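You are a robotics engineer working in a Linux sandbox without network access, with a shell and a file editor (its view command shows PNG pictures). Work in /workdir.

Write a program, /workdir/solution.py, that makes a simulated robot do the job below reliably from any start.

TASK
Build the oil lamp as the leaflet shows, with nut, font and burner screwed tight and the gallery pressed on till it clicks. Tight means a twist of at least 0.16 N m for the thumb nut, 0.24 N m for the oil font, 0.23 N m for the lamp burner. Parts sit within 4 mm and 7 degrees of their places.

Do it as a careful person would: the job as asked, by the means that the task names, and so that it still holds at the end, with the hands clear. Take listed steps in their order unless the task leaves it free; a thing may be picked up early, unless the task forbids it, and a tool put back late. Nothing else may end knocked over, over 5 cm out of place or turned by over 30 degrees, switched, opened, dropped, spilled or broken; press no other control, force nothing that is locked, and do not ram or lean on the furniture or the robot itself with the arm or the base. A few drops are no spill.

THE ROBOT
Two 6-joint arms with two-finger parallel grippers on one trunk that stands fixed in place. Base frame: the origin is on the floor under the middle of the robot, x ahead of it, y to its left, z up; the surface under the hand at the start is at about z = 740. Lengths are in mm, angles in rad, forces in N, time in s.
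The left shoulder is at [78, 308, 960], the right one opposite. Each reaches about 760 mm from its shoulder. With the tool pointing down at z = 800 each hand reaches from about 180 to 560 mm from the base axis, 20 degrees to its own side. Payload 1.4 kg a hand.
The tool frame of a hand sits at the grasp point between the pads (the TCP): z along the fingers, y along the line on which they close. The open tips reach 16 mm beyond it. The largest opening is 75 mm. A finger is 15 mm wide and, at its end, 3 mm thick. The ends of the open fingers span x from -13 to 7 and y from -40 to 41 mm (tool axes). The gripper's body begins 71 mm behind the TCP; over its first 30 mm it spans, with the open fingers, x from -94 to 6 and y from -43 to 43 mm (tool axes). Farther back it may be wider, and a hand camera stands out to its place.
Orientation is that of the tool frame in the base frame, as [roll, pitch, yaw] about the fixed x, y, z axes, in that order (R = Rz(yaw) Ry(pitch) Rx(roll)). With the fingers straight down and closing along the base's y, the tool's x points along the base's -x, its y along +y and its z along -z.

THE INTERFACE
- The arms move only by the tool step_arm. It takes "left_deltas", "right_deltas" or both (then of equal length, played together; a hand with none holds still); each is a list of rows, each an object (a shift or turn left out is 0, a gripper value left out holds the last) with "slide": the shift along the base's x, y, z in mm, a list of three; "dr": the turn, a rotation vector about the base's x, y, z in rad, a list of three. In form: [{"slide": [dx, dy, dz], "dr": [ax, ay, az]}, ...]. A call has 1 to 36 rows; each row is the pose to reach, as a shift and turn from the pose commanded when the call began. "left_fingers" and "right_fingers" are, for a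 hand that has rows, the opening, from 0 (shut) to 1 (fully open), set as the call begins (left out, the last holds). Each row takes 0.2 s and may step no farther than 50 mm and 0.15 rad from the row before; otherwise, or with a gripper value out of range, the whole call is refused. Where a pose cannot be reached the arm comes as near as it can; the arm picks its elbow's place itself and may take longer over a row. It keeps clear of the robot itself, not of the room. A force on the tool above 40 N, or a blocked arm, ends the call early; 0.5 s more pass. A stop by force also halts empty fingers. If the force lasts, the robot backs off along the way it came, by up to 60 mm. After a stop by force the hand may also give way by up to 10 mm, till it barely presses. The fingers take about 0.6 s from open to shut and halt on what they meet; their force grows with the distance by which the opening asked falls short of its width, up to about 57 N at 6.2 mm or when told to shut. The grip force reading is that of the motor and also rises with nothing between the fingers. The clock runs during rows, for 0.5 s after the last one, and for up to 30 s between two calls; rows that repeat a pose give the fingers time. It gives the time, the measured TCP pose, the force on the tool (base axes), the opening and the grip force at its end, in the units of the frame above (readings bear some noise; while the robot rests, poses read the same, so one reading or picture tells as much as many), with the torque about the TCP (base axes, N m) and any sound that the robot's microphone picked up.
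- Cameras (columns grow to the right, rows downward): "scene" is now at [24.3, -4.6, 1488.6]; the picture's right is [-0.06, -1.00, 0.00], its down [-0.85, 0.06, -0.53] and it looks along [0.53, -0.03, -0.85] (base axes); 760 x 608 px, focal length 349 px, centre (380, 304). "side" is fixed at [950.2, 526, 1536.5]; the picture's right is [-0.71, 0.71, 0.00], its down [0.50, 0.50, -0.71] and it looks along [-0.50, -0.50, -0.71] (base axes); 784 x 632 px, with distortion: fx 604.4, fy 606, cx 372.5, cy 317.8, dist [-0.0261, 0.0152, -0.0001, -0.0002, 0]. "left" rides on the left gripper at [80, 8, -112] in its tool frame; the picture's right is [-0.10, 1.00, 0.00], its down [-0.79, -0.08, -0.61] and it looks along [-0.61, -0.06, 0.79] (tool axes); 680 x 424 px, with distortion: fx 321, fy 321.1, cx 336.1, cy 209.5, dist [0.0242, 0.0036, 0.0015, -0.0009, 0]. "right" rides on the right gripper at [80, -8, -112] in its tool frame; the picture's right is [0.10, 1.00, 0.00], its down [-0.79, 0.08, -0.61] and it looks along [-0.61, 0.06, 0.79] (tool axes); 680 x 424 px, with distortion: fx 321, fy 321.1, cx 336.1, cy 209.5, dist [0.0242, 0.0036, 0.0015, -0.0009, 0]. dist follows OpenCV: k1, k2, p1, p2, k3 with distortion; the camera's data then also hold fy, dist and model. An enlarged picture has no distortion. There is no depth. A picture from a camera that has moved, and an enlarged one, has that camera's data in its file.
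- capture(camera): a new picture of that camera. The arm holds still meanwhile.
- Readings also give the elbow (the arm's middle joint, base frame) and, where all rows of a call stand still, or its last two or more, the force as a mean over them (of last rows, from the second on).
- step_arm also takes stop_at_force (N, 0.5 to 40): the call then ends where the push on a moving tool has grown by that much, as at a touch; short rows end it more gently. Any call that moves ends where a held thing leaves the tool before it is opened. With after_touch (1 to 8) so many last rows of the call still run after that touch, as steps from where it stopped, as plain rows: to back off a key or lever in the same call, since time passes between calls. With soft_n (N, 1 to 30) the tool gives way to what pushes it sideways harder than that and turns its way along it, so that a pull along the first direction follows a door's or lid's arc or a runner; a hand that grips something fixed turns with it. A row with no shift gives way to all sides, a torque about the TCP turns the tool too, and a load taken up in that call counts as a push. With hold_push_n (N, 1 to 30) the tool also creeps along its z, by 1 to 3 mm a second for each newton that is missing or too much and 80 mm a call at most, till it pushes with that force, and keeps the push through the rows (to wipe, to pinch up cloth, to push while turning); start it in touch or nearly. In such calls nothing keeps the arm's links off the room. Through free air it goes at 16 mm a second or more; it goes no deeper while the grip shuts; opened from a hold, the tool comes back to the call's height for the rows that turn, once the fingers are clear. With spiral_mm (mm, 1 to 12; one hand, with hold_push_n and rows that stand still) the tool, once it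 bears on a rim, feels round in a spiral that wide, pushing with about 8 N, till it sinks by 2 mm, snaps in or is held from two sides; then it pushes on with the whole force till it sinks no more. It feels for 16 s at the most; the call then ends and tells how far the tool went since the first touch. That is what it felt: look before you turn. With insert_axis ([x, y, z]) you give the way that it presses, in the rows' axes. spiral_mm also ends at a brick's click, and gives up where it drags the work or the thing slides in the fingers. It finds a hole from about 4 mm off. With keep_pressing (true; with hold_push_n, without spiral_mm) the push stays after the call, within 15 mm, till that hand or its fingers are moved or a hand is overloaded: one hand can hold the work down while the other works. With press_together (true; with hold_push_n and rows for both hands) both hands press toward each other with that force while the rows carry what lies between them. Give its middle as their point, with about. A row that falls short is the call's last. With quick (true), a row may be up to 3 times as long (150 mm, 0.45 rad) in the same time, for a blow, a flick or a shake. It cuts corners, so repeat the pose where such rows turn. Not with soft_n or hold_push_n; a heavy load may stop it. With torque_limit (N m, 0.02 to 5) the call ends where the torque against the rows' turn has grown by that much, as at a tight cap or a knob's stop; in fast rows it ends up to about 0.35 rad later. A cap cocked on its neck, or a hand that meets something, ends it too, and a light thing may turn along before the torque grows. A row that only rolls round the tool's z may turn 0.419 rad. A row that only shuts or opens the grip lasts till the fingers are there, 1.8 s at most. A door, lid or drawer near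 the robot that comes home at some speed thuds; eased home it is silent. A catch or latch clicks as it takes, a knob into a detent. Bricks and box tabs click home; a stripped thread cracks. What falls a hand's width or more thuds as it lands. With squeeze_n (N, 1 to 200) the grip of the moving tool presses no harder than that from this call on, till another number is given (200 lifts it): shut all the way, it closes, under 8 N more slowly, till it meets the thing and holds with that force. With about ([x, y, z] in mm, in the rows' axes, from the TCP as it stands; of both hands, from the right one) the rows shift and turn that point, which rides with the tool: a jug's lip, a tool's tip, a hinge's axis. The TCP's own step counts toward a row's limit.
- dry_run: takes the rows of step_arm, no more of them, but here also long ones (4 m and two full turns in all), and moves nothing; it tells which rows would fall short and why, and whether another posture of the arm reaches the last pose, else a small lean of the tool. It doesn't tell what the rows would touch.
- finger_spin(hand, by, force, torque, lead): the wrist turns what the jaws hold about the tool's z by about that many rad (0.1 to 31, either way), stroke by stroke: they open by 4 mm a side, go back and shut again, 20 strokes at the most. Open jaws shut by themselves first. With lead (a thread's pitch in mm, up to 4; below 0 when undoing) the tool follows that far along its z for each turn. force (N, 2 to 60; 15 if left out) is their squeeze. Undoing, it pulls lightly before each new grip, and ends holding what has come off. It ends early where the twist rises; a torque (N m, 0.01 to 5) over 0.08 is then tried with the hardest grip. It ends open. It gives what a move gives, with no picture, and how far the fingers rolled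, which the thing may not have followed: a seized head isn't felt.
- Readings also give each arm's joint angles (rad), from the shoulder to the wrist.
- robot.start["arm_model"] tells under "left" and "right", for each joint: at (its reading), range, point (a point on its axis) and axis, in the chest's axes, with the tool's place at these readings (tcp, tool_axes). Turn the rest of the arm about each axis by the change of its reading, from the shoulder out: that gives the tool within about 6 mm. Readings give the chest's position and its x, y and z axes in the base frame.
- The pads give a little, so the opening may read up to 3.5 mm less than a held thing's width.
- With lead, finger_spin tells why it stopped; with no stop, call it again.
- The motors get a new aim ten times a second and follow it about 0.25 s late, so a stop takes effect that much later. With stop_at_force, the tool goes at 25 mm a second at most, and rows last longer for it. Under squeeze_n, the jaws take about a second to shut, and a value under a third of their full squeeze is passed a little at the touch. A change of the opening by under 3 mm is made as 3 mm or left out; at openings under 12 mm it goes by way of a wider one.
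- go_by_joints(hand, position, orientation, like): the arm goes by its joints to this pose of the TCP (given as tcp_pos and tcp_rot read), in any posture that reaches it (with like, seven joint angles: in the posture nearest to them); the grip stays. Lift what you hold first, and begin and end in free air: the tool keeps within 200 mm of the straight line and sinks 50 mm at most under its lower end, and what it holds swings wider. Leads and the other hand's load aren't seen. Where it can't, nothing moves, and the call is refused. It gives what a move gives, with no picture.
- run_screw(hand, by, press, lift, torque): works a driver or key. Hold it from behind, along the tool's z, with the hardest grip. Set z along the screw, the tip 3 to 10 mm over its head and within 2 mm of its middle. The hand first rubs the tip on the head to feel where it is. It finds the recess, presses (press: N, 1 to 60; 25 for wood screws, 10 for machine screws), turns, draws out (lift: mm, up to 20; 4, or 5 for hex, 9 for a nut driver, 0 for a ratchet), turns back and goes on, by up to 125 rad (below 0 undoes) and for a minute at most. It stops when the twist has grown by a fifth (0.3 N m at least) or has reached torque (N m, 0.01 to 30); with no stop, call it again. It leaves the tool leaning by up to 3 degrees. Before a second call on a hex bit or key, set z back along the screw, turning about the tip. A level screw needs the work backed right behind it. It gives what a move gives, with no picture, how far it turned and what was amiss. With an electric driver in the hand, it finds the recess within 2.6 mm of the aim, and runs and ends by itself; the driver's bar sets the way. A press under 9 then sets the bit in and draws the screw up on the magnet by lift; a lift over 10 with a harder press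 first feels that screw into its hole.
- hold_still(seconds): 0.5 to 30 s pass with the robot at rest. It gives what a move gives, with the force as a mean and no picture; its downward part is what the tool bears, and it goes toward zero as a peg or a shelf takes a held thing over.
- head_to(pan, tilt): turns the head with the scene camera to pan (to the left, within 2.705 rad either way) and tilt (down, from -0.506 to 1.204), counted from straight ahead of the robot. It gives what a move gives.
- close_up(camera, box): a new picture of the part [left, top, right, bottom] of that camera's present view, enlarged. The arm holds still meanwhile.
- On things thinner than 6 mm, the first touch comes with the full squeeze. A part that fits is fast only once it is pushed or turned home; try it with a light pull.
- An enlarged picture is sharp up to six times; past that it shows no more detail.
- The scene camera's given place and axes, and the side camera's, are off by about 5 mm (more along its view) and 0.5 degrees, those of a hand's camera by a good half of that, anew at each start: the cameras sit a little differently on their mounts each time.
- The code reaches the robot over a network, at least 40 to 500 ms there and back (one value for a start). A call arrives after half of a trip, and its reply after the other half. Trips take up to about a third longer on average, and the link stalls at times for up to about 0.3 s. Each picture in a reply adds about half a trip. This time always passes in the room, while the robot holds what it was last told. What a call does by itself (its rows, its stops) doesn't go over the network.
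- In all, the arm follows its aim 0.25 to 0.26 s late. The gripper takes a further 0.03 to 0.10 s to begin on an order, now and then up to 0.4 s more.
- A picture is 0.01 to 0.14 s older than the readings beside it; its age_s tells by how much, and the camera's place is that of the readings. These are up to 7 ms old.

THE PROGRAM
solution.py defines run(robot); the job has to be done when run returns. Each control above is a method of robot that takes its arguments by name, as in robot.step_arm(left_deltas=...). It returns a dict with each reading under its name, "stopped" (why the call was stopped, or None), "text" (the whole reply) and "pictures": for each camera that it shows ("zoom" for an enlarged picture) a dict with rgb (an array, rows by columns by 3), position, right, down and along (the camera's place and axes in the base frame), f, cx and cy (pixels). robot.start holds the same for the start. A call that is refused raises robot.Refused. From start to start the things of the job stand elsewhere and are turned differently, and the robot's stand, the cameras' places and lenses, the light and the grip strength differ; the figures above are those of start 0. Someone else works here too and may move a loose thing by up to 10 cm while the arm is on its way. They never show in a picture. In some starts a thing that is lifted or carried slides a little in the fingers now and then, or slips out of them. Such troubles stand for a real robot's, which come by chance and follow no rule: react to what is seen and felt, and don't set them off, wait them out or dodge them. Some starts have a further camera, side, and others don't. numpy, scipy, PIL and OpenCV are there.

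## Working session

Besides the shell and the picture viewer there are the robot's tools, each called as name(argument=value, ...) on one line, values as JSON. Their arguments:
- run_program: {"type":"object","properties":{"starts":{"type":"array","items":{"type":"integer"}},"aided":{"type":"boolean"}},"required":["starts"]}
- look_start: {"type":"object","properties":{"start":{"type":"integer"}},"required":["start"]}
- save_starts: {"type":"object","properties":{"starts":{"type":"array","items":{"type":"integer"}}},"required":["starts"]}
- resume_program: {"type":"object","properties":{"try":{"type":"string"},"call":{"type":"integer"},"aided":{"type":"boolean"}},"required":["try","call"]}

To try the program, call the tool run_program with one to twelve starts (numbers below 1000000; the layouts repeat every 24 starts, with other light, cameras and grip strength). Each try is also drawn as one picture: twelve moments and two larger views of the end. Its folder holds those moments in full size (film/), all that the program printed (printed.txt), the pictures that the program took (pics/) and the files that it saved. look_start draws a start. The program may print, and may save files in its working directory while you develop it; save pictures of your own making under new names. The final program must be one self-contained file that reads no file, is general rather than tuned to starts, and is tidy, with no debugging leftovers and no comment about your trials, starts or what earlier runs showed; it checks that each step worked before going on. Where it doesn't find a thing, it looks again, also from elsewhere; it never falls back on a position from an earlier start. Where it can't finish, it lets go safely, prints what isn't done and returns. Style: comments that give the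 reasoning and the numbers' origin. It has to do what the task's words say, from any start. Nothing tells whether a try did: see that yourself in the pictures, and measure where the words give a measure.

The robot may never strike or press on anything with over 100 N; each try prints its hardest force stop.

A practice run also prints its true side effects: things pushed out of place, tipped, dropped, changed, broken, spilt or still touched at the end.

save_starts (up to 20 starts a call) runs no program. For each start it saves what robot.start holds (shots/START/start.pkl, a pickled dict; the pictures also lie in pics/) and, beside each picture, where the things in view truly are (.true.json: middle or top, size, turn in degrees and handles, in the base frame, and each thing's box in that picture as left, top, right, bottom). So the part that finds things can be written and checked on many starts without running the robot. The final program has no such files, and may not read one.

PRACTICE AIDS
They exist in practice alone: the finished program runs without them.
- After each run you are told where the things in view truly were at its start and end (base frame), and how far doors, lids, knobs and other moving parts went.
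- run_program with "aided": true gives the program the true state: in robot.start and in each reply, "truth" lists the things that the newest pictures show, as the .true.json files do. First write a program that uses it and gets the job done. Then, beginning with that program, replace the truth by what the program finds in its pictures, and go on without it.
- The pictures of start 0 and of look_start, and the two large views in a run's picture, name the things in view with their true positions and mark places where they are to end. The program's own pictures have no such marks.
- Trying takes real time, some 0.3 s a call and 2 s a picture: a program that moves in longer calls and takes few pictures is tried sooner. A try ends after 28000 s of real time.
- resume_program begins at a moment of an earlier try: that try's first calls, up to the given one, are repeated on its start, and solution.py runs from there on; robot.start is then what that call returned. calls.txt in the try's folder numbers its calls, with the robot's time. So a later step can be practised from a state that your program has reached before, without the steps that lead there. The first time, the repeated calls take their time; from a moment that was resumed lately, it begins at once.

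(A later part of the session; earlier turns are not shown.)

View /workdir/pics/a.png

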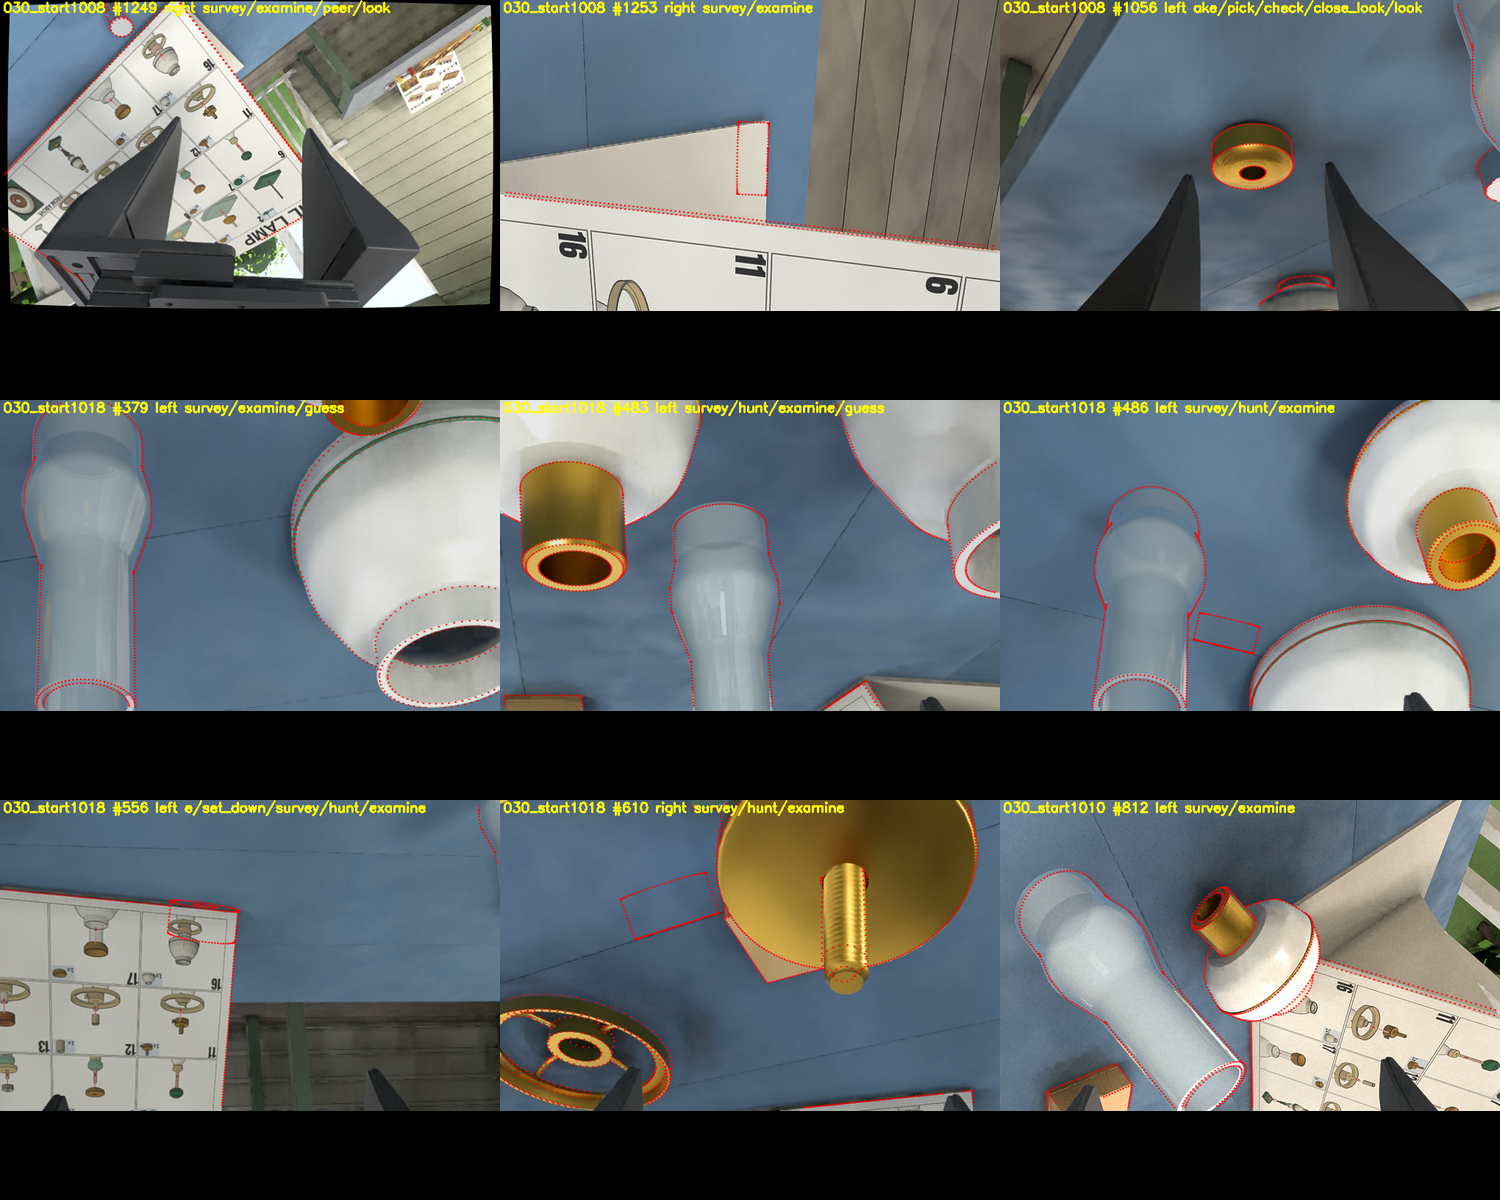

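```bash
cd /workdir && wc -l src/*.py && cat build.sh
```

```text
   234 src/1_geometry.py
   302 src/2_shapes.py
   155 src/3_vision.py
   279 src/4_world.py
   260 src/5_finder.py
   186 src/6_space.py
   212 src/7_rig.py
   224 src/8_scout.py
   221 src/9_planner.py
   430 src/a_job.py
  2503 total
#!/bin/bash
cd /workdir; cat $(LC_ALL=C ls src/[0-9a-z]_*.py) > lamp.py
```

```bash
cd /workdir && cat src/a_job.py
```

```text
# ---------------------------------------------------------------------------- the job

PITCH = 1.25        # mm a turn, measured on the nut
SEATED = 0.12       # N m over the running friction, which wavers by 0.08: the part has met its seat
SLIPPING = 10       # steps of 0.1 rad on the seat; the twist grows by 0.025 to 0.14 N m in each


class Job:
    def __init__(self, robot):
        self.rig = Rig(robot)
        self.world = self.rig.world
        self.scout, self.planner = Scout(self.rig), Planner(self.rig)
        self.done = []
        self.felt = []      # the torques that were read while the latest part was turned

    # ------------------------------------------------------------------------ taking and leaving

    def take(self, name, goal_for, depth=0):
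        """Grips a part so that it can be put at its goal, and gives the hand. Where that can't be
        done at once, it first moves what is in the way, or sets the part down more handily."""
        world, planner = self.world, self.planner
        for _ in range(5):
            if name not in world.local:
                raise Trouble(f'the {name} is not to be found')
            plan = planner.plan(name, goal_for)
            if plan is None and PARTS[name].reversible and tilt_of(world.pose(name)) > 1:
                world.turn_over(name)
                plan = planner.plan(name, goal_for)
            if plan is not None:
                self.pick(name, plan)
                return plan.hand
            blocker = planner.blocker(name, goal_for) if depth < 3 else None
            if blocker is None and goal_for != planner.on_lamp:
                break
            self.move_aside(blocker or name, depth + 1)
        raise Trouble(f'no hand can get at the {name}')

    def fetch(self, name, goal_for, depth=0):
        """Takes a part and lifts it clear, from the table or off the lamp."""
        hand = self.take(name, goal_for, depth)
        self.lift(hand)
        self.scout.check_hold(hand)
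        return hand

    def lift(self, hand):
        """Raises a held part clear of what it may lie on: the table, the plate or the lamp."""
        world, name = self.world, self.rig.held(hand)
        lowest = apply(world.on_lamp(name), PARTS[name].skin[:, :3])[:, 2].min()
        out = norm(apply(world.on_lamp(name), PARTS[name].middle)[:2])
        rise = world.lamp_top() + OVER - lowest
        if out > PARTS['base'].radius:
            rise = LIFT - lowest
        elif out > 30:
            rise = min(rise, LIFT)
        if rise > 0:
            tools = up(np.linspace(rise, 0, 6)) @ world.pose(hand)
            self.rig.glide(hand, tools[in_range(self.rig.space(hand).readings(tools)).argmax()], pace=8)

    def move_aside(self, name, depth=0):
        self.set_down(self.fetch(name, self.planner.on_table, depth), self.planner.on_table)

    def pick(self, name, plan):
        rig, world, hand, grip = self.rig, self.world, plan.hand, plan.grip

        def aim(height):
            return up(height) @ world.pose(name) @ plan.hold

        rig.park(OTHER[hand])
        rig.travel(hand, rig.reading_for(hand, aim(plan.rise)), grip.opening)
        world.jostle(name, 4)
        self.scout.check(hand, name)
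        rig.settle(hand, aim(plan.rise), grip.point, 3, tries=2)
        rig.glide(hand, aim(12))
        world.jostle(name, 1)
        self.scout.check(hand, name, close=True)
        self.grasp(hand, name, grip, aim(0))
        # Shutting centres the part between the pads.
        tool, T = world.pose(hand), world.pose(name)
        aside = (apply(T @ plan.hold, grip.point) - tool[:3, 3]) @ tool[:3, 1]
        world.put(name, shift(-aside * tool[:3, 1]) @ T, hand, tilt=0.04, turn=0.03)

    def grasp(self, hand, name, grip, tool):
        self.rig.settle(hand, tool, grip.point, 0.9)
        self.rig.fingers(hand, 0, PARTS[name].squeeze)
        if self.rig.reply[hand + '_grasp_force'] < 0.7 * min(PARTS[name].squeeze, 30):      # still shutting
            self.rig.call('hold_still', seconds=1)
        # The pads give, so the opening reads up to 3.5 mm less than the width.
        if not -5 < self.world.width[hand] - grip.width < 3:
            raise Trouble(f'the fingers did not close on the {name}')

    def release(self, hand):
        """Takes the arm's push off before the fingers open, so that it doesn't spring."""
        self.rig.follow(hand, [self.world.q[hand]] * 2)
        self.rig.fingers(hand, self.world.width[hand] + 17)

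    def holding_at(self, hand, T):
        """The tool's pose that brings the held part to T."""
        return T @ despun(inv(self.world.local[self.rig.held(hand)]))

    def set_down(self, hand, goal_for, blind=False):
        rig, world, name = self.rig, self.world, self.rig.held(hand)
        part, T = PARTS[name], self.planner.place_for(hand, goal_for)
        if name == 'base':
            rig.hop(hand, self.holding_at(hand, T), LIFT)
        else:
            rig.travel(hand, rig.reading_for(hand, self.holding_at(hand, up(LIFT) @ T)))
            if not blind:
                self.scout.check(hand)
                self.scout.check_hold(hand)
            rig.settle(hand, self.holding_at(hand, up(6) @ T), world.local[name][:3, 3], 2, tries=3)
            rig.glide(hand, self.holding_at(hand, up(-1.5) @ T), pace=2)
        upright = tilt_of(T) < 0.01
        now = level(world.pose(name)) if upright else world.pose(name)
        world.put(name, part.lying(now[:3, :3], apply(now, part.mass_centre)[:2]))
        self.release(hand)
        world.jostle(name, 2.5)
        rig.back_off(hand)
        if upright and not blind:
            self.scout.check(hand, name)
        else:
            world.forget(name)
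            self.scout.survey()

    # ------------------------------------------------------------------------ putting on

    def watch(self, hand, height, tool):
        """Has the idle hand look at a height of the lamp, clear of the other's way to a pose."""
        self.rig.travel(OTHER[hand], self.planner.watch_postures(OTHER[hand], self.world.on_axis(height), tool), 75)
        self.world.jostle('base', 1.5)
        self.scout.check(OTHER[hand])

    def look_twice(self, hand, name, height):
        """Views a height of the lamp with both hands' cameras. The part must show in one, and so
        must the lamp."""
        radius = 45 + 0.8 * PARTS[name].radius
        results = [self.rig.look(camera, self.world.on_axis(height), radius) for camera in (OTHER[hand], hand)]
        shown = {key for shares in results for key, share in shares.items() if share > SEEN}
        if name not in shown or not (shown - {name}) & {'base', *self.world.borne_by('base')}:
            raise Trouble(f'the {name} and the lamp are not where they should be')

    def bring_near(self, hand, tool):
        """Carries a part low over the table up to the lamp, so that it can't fall far on the way."""
        rig, world, name = self.rig, self.world, self.rig.held(hand)
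        way = (world.middle(name) - world.on_axis(0)) * [1, 1, 0]
        beside = PARTS['base'].radius + PARTS[name].radius + 30
        if norm(way) > beside + 60:
            foot = (tool @ world.local[name])[2, 3] - TABLE
            space = rig.space(hand)
            postures = space.readings(shift(beside * unit(way)) @ up(np.array([40, 70, 110]) - foot) @ tool)
            free = in_range(postures) & (space.clearance(postures, rig.balls(hand), 20) >= 20)
            if free.any():
                rig.travel(hand, postures[free.argmax()])

    def put_on(self, hand, name):
        rig, world, part = self.rig, self.world, PARTS[name]
        goal = inv(world.pose('base')) @ self.planner.place_for(hand, self.planner.on_lamp)
        top, lowest = world.lamp_top(), goal[2, 3]

        def at(height):
            return self.holding_at(hand, world.pose('base') @ up(height) @ spin(yaw_of(goal)))

        def line_up(height, within):
            self.look_twice(hand, name, height + 5)
            rig.settle(hand, at(height), world.local[name][:3, 3], within)

        self.bring_near(hand, at(top))
        self.scout.check('scene')
        rig.travel(hand, rig.reading_for(hand, at(top + OVER)))
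        self.watch(hand, part.mouth, at(lowest))
        self.scout.check_hold(hand)
        if top > part.mouth + 5:        # it has to pass over what stands in the middle
            line_up(top + 4, 1.5)
        else:
            self.look_twice(hand, name, top + 10)
        rig.glide(hand, at(part.mouth + 5), pace=8)
        # The arm is soft, so 6 mm down is only a light touch if the part has missed.
        for _ in range(6):
            line_up(part.mouth + 2, 0.6)
            rig.glide(hand, at(part.mouth - 6), pace=2)
            world.loosen(name, tilt=0.02, side=0.5, axial=1.5)
            world.jostle('base', 0.5)
            self.look_twice(hand, name, part.mouth)
            place = world.on_lamp(name)[:3, 3]
            if place[2] < part.mouth - 2 and norm(place[:2]) < 2.5 + 0.03 * part.radius:
                break
            rig.glide(hand, up(part.mouth + 5 - place[2]) @ world.pose(hand), pace=4)
            world.loosen(name, tilt=0.02, side=0.5, axial=1)
        else:
            raise Trouble(f'the {name} does not go on')
        self.lower(hand, name, at, lowest)
        world.put(name, world.pose('base') @ up(part.rest) @ spin(yaw_of(world.on_lamp(name))), 'base',
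                  tilt=0.02, turn=0.05, side=0.5, axial=2.5)
        if part.twist:      # a first stroke catches the thread, so that it stands fast
            self.felt = []
            self.turn(hand, name, 1.55)
        self.release(hand)
        rig.back_off(hand)
        self.inspect(hand, name)

    def lower(self, hand, name, at, lowest):
        """Leads a part down in short legs. Where it catches, as on the end of the rod's thread,
        it is wiggled under a light push, more widely each time."""
        rig, world = self.rig, self.world
        angles = np.linspace(0, np.pi, 19)[1:]
        petals = np.sin(3 * angles)[:, None] * rz(angles)[..., 0]
        height, width = world.on_lamp(name)[2, 3], 2
        while height > lowest + 4 and width < 6:
            goal = max(height - 20, lowest - 3)
            rig.glide(hand, at(goal), pace=5)
            height = world.on_lamp(name)[2, 3]
            if height > goal + 7:
                rig.follow(hand, [rig.reading_for(hand, tool) for tool in shift(width * petals) @ at(height - 3)])
                width += 1
        rig.glide(hand, at(lowest - 3), pace=2)

    def inspect(self, hand, name):
        """Sees from the side where a part that has been let go is on the lamp."""
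        rig, world, part = self.rig, self.world, PARTS[name]
        world.jostle('base', 1)
        view = rig.picture(OTHER[hand], world.middle(name), 70 + 0.5 * part.radius)
        shares = [world.observe(view), self.scout.close_look(hand, name)]
        if max(share.get(name, 0) for share in shares) < SEEN:
            height = (part.seat + world.lamp_top()) / 2
            self.watch(hand, height, world.pose(hand))
            if not self.scout.find_on_lamp(name, rig.picture(OTHER[hand], world.on_axis(height), 120)):
                raise Trouble(f'the {name} is not on the lamp')
        # Glass shows its height poorly, and nothing can lie below its seat.
        world.local[name] = up(max(0, part.seat - 2 - world.local[name][2, 3])) @ world.local[name]

    def sits(self, name, height):
        """The task allows 4 mm and 7 degrees; sight is good to about 1 mm and 1.5 degrees."""
        if self.world.parent.get(name) != 'base':
            return False
        T = self.world.on_lamp(name)
        return T[2, 3] < height + 3 and norm(T[:2, 3]) < 3 and tilt_of(T) < 5.5 * DEG

    # ------------------------------------------------------------------------ screwing and pressing

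    def twist(self):
        """The latest torque less the friction of joints and thread. That shows in the first 30
        readings, or 9 rad, as the shortest thread runs free for 19."""
        return self.felt[-1] - np.median(self.felt[:30]) if self.felt else 0

    def turn(self, hand, name, most=4.0):
        """Turns the gripped part clockwise as far as the hand has room, and tells if it got tight.
        Two readings must be 40 % over the twist that is asked; if the fingers slip, the mean of
        five must reach it. A push of 4 N catches the thread and keeps the base from turning."""
        rig, world, part = self.rig, self.world, PARTS[name]
        lamp, space = world.pose('base'), rig.space(hand, [name])
        start = inv(lamp) @ world.pose(hand)
        angles = np.arange(0.1, most, 0.1)
        tools = lamp @ up(-PITCH * angles / (2 * np.pi)) @ spin(-angles) @ start
        free = space.room(np.array([tools, up(25) @ tools]), hand_balls(world, hand, world.width[hand] + 8)) > 0
        free[:2] = True
        path = [world.reading_for(hand, tool) for tool in tools[np.cumprod(free) > 0]]
        twists, tight = [], False
        while path and len(twists) < SLIPPING and not tight:
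            rows = 1 if self.twist() > SEATED else 3
            rig.follow(hand, path[:rows], 4, part.grips[0].point)
            path = path[rows:]
            self.felt.append(rig.reply[hand + '_ft_torque'][2])
            twists = [*twists, self.twist()] if self.twist() > SEATED else []
            tight = (len(twists) > 1 and min(twists[-2:]) > 1.4 * part.twist
                     or len(twists) == SLIPPING and np.mean(twists[-5:]) > part.twist)
        angle = (azimuth_of(start) - azimuth_of(inv(lamp) @ world.pose(hand)) + 0.5) % (2 * np.pi) - 0.5
        sunk = np.clip(world.local[name][2, 3] - part.seat, 0, PITCH * max(angle, 0) / (2 * np.pi))
        world.put(name, world.pose(name) @ up(-sunk) @ spin(-angle), 'base', tilt=0.005, turn=0.12, side=0.3, axial=0.7)
        return tight

    def screw(self, name):
        """Runs a part down stroke by stroke till it is tight."""
        rig, world, part = self.rig, self.world, PARTS[name]
        grip = part.grips[0]
        hand, tilt, azimuths = self.planner.strokes(name)
        clear = 17 if part.trim else 3      # the open fingers have to pass over the burner's knob

        def aim(azimuth, height=0):
            return up(height) @ grip.tool(world.pose(name), azimuth, tilt)

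        def start():
            return azimuths[np.argmax(trim_gaps(part, inv(world.pose(name)) @ aim(azimuths), grip.width) > 5)]

        rig.park(OTHER[hand])
        rig.travel(hand, rig.reading_for(hand, aim(start(), 25)), grip.opening)
        for _ in range(30):
            world.jostle('base', 1.5)
            self.scout.check(hand, name)
            azimuth = start()
            rig.glide(hand, aim(azimuth, clear))
            self.grasp(hand, name, grip, aim(azimuth))
            tight = self.turn(hand, name)
            self.release(hand)
            if tight:
                break
            now = azimuths.mean() + wrap(azimuth_of(world.pose(hand)) - azimuths.mean())
            rig.glide(hand, aim(now, clear))
            arc = np.linspace(now, start(), int(abs(start() - now) / 0.13) + 2)[1:]
            rig.follow(hand, [rig.reading_for(hand, tool) for tool in aim(arc, clear)])
        else:
            raise Trouble(f'the {name} does not get tight')
        rig.back_off(hand)
        self.watch(hand, part.seat, world.pose(hand))
        world.loosen(name, axial=2)
        self.inspect(hand, name)
        if not self.sits(name, part.seat):
            raise Trouble(f'the {name} jams short of its seat')

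    def press(self, name):
        """Presses the gallery home with both fingertips on its floor, either side of the wick.
        A grip on its wall would slide before it clicks."""
        rig, world = self.rig, self.world
        azimuths, tilts = grid(SPINS, np.array([25, 30, 35, 40]) * DEG).T
        R = lean(azimuths, tilts)
        # The tips are set so far ahead that the leaning fingers are midway between the walls.
        holds = pose(R, [0, 0, 8] + rz(azimuths)[..., 0] * (tilts[:, None] - 0.6) * 17 - R @ TIPS)
        merits = {hand: rig.space(hand, [OTHER[hand], name, 'wick', 'burner'])
                  .merit(world.pose(name) @ holds, hand_balls(world, hand, 23), (0, 34)) - 15 * tilts
                  + self.planner.whim(len(holds)) / 3 for hand in SIDE}
        hand = max(SIDE, key=lambda hand: merits[hand].max())

        def at(height):
            return world.pose(name) @ up(height) @ holds[merits[hand].argmax()]

        rig.park(OTHER[hand])
        rig.travel(hand, rig.reading_for(hand, at(34)), 23)
        self.watch(hand, PARTS[name].mouth, at(0))
        self.look_twice(hand, name, PARTS[name].mouth)
        rig.settle(hand, at(20), TIPS, 0.8)
        rig.glide(hand, at(-3), pace=4)
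        touching, force = world.q[hand], 0
        while force < 32 and not rig.clicked:       # the shoulder's motor gives no more
            rig.follow(hand, [touching] * 4, push=force + np.arange(1, 5))
            force += 4
        rig.follow(hand, [touching] * 8, push=np.linspace(force, 0, 8))
        rig.glide(hand, at(32), pace=8)
        self.inspect(hand, name)
        if not rig.clicked:
            raise Trouble(f'the {name} does not click')

    # ------------------------------------------------------------------------ step by step

    def prepare(self):
        """Learns the arms' errors and brings the base to its site."""
        world, planner = self.world, self.planner
        for hand in SIDE:
            if hand not in self.rig.calibrated:
                self.scout.calibrate(hand)
                self.rig.calibrated.add(hand)
        if self.scout.lost():
            self.scout.survey()
        if 'base' not in world.local:
            raise Trouble('the base is not to be found')

    def site_base(self):
        planner = self.planner
        planner.choose_site()
        if norm(planner.lane[1] - planner.lane[0]) > 1:
            for name in planner.in_lane(planner.lane):
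                if PARTS[name].seat:
                    self.move_aside(name)
            self.set_down(self.take('base', planner.on_site), planner.on_site)
        planner.lane = np.array([self.world.pose('base')[:2, 3]] * 2)

    def add(self, name):
        part = PARTS[name]
        if not self.sits(name, part.rest):
            self.rig.clicked = False
            self.scout.check('scene')
            self.put_on(self.fetch(name, self.planner.on_lamp), name)
            if not self.sits(name, part.rest):
                raise Trouble(f'the {name} does not sit right')
        if part.twist:
            self.screw(name)
        if name == 'gallery' and not self.rig.clicked:
            self.press(name)

    def free_hands(self):
        """Sets down what the hands hold, and draws them clear."""
        rig = self.rig
        for hand in SIDE:
            if rig.held(hand) == 'base':
                self.set_down(hand, self.planner.on_site, blind=True)
            elif rig.held(hand):
                self.lift(hand)
                self.set_down(hand, self.planner.on_table, blind=True)
            elif not rig.parked(hand):
                self.release(hand)
                rig.back_off(hand)

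    def attempt(self, step, *arguments):
        """Does a step. After any trouble it frees the hands, looks over the table and tries again.
        It is a trouble too if a step asks for a thing that is lost, or finds no fit to choose from."""
        for self.planner.failures in range(8):
            try:
                if self.planner.failures and self.rig.table:
                    self.free_hands()
                    self.scout.survey()
                step(*arguments)
                return True
            except (Trouble, LookupError, ValueError, cv2.error) as trouble:
                print(f'Trouble: {trouble}.')
        return False

    def build(self):
        if self.attempt(self.prepare) and self.attempt(self.site_base):
            for name in ORDER:
                if not self.attempt(self.add, name):
                    break
                self.done.append(name)
                print(f'The {name} is on.')

    def finish(self):
        """Draws the hands clear, and sees with the head that what shows of the lamp is still there."""
        rig, world = self.rig, self.world
        self.free_hands()
        for hand in SIDE:
            rig.park(hand)
        if self.done:
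            world.jostle('base', 2)
            shares = rig.look('scene', world.on_axis(world.lamp_top() / 2), 170)
            self.done = [name for name in self.done if shares.get(name, 1) > 0.2]


def run(robot):
    job = Job(robot)
    if job.attempt(job.scout.begin):
        job.build()
        job.attempt(job.finish)
    left = [name for name in ORDER if name not in job.done]
    print('Not done: ' + ', '.join(left) + '.' if left else 'The lamp is built.')
```

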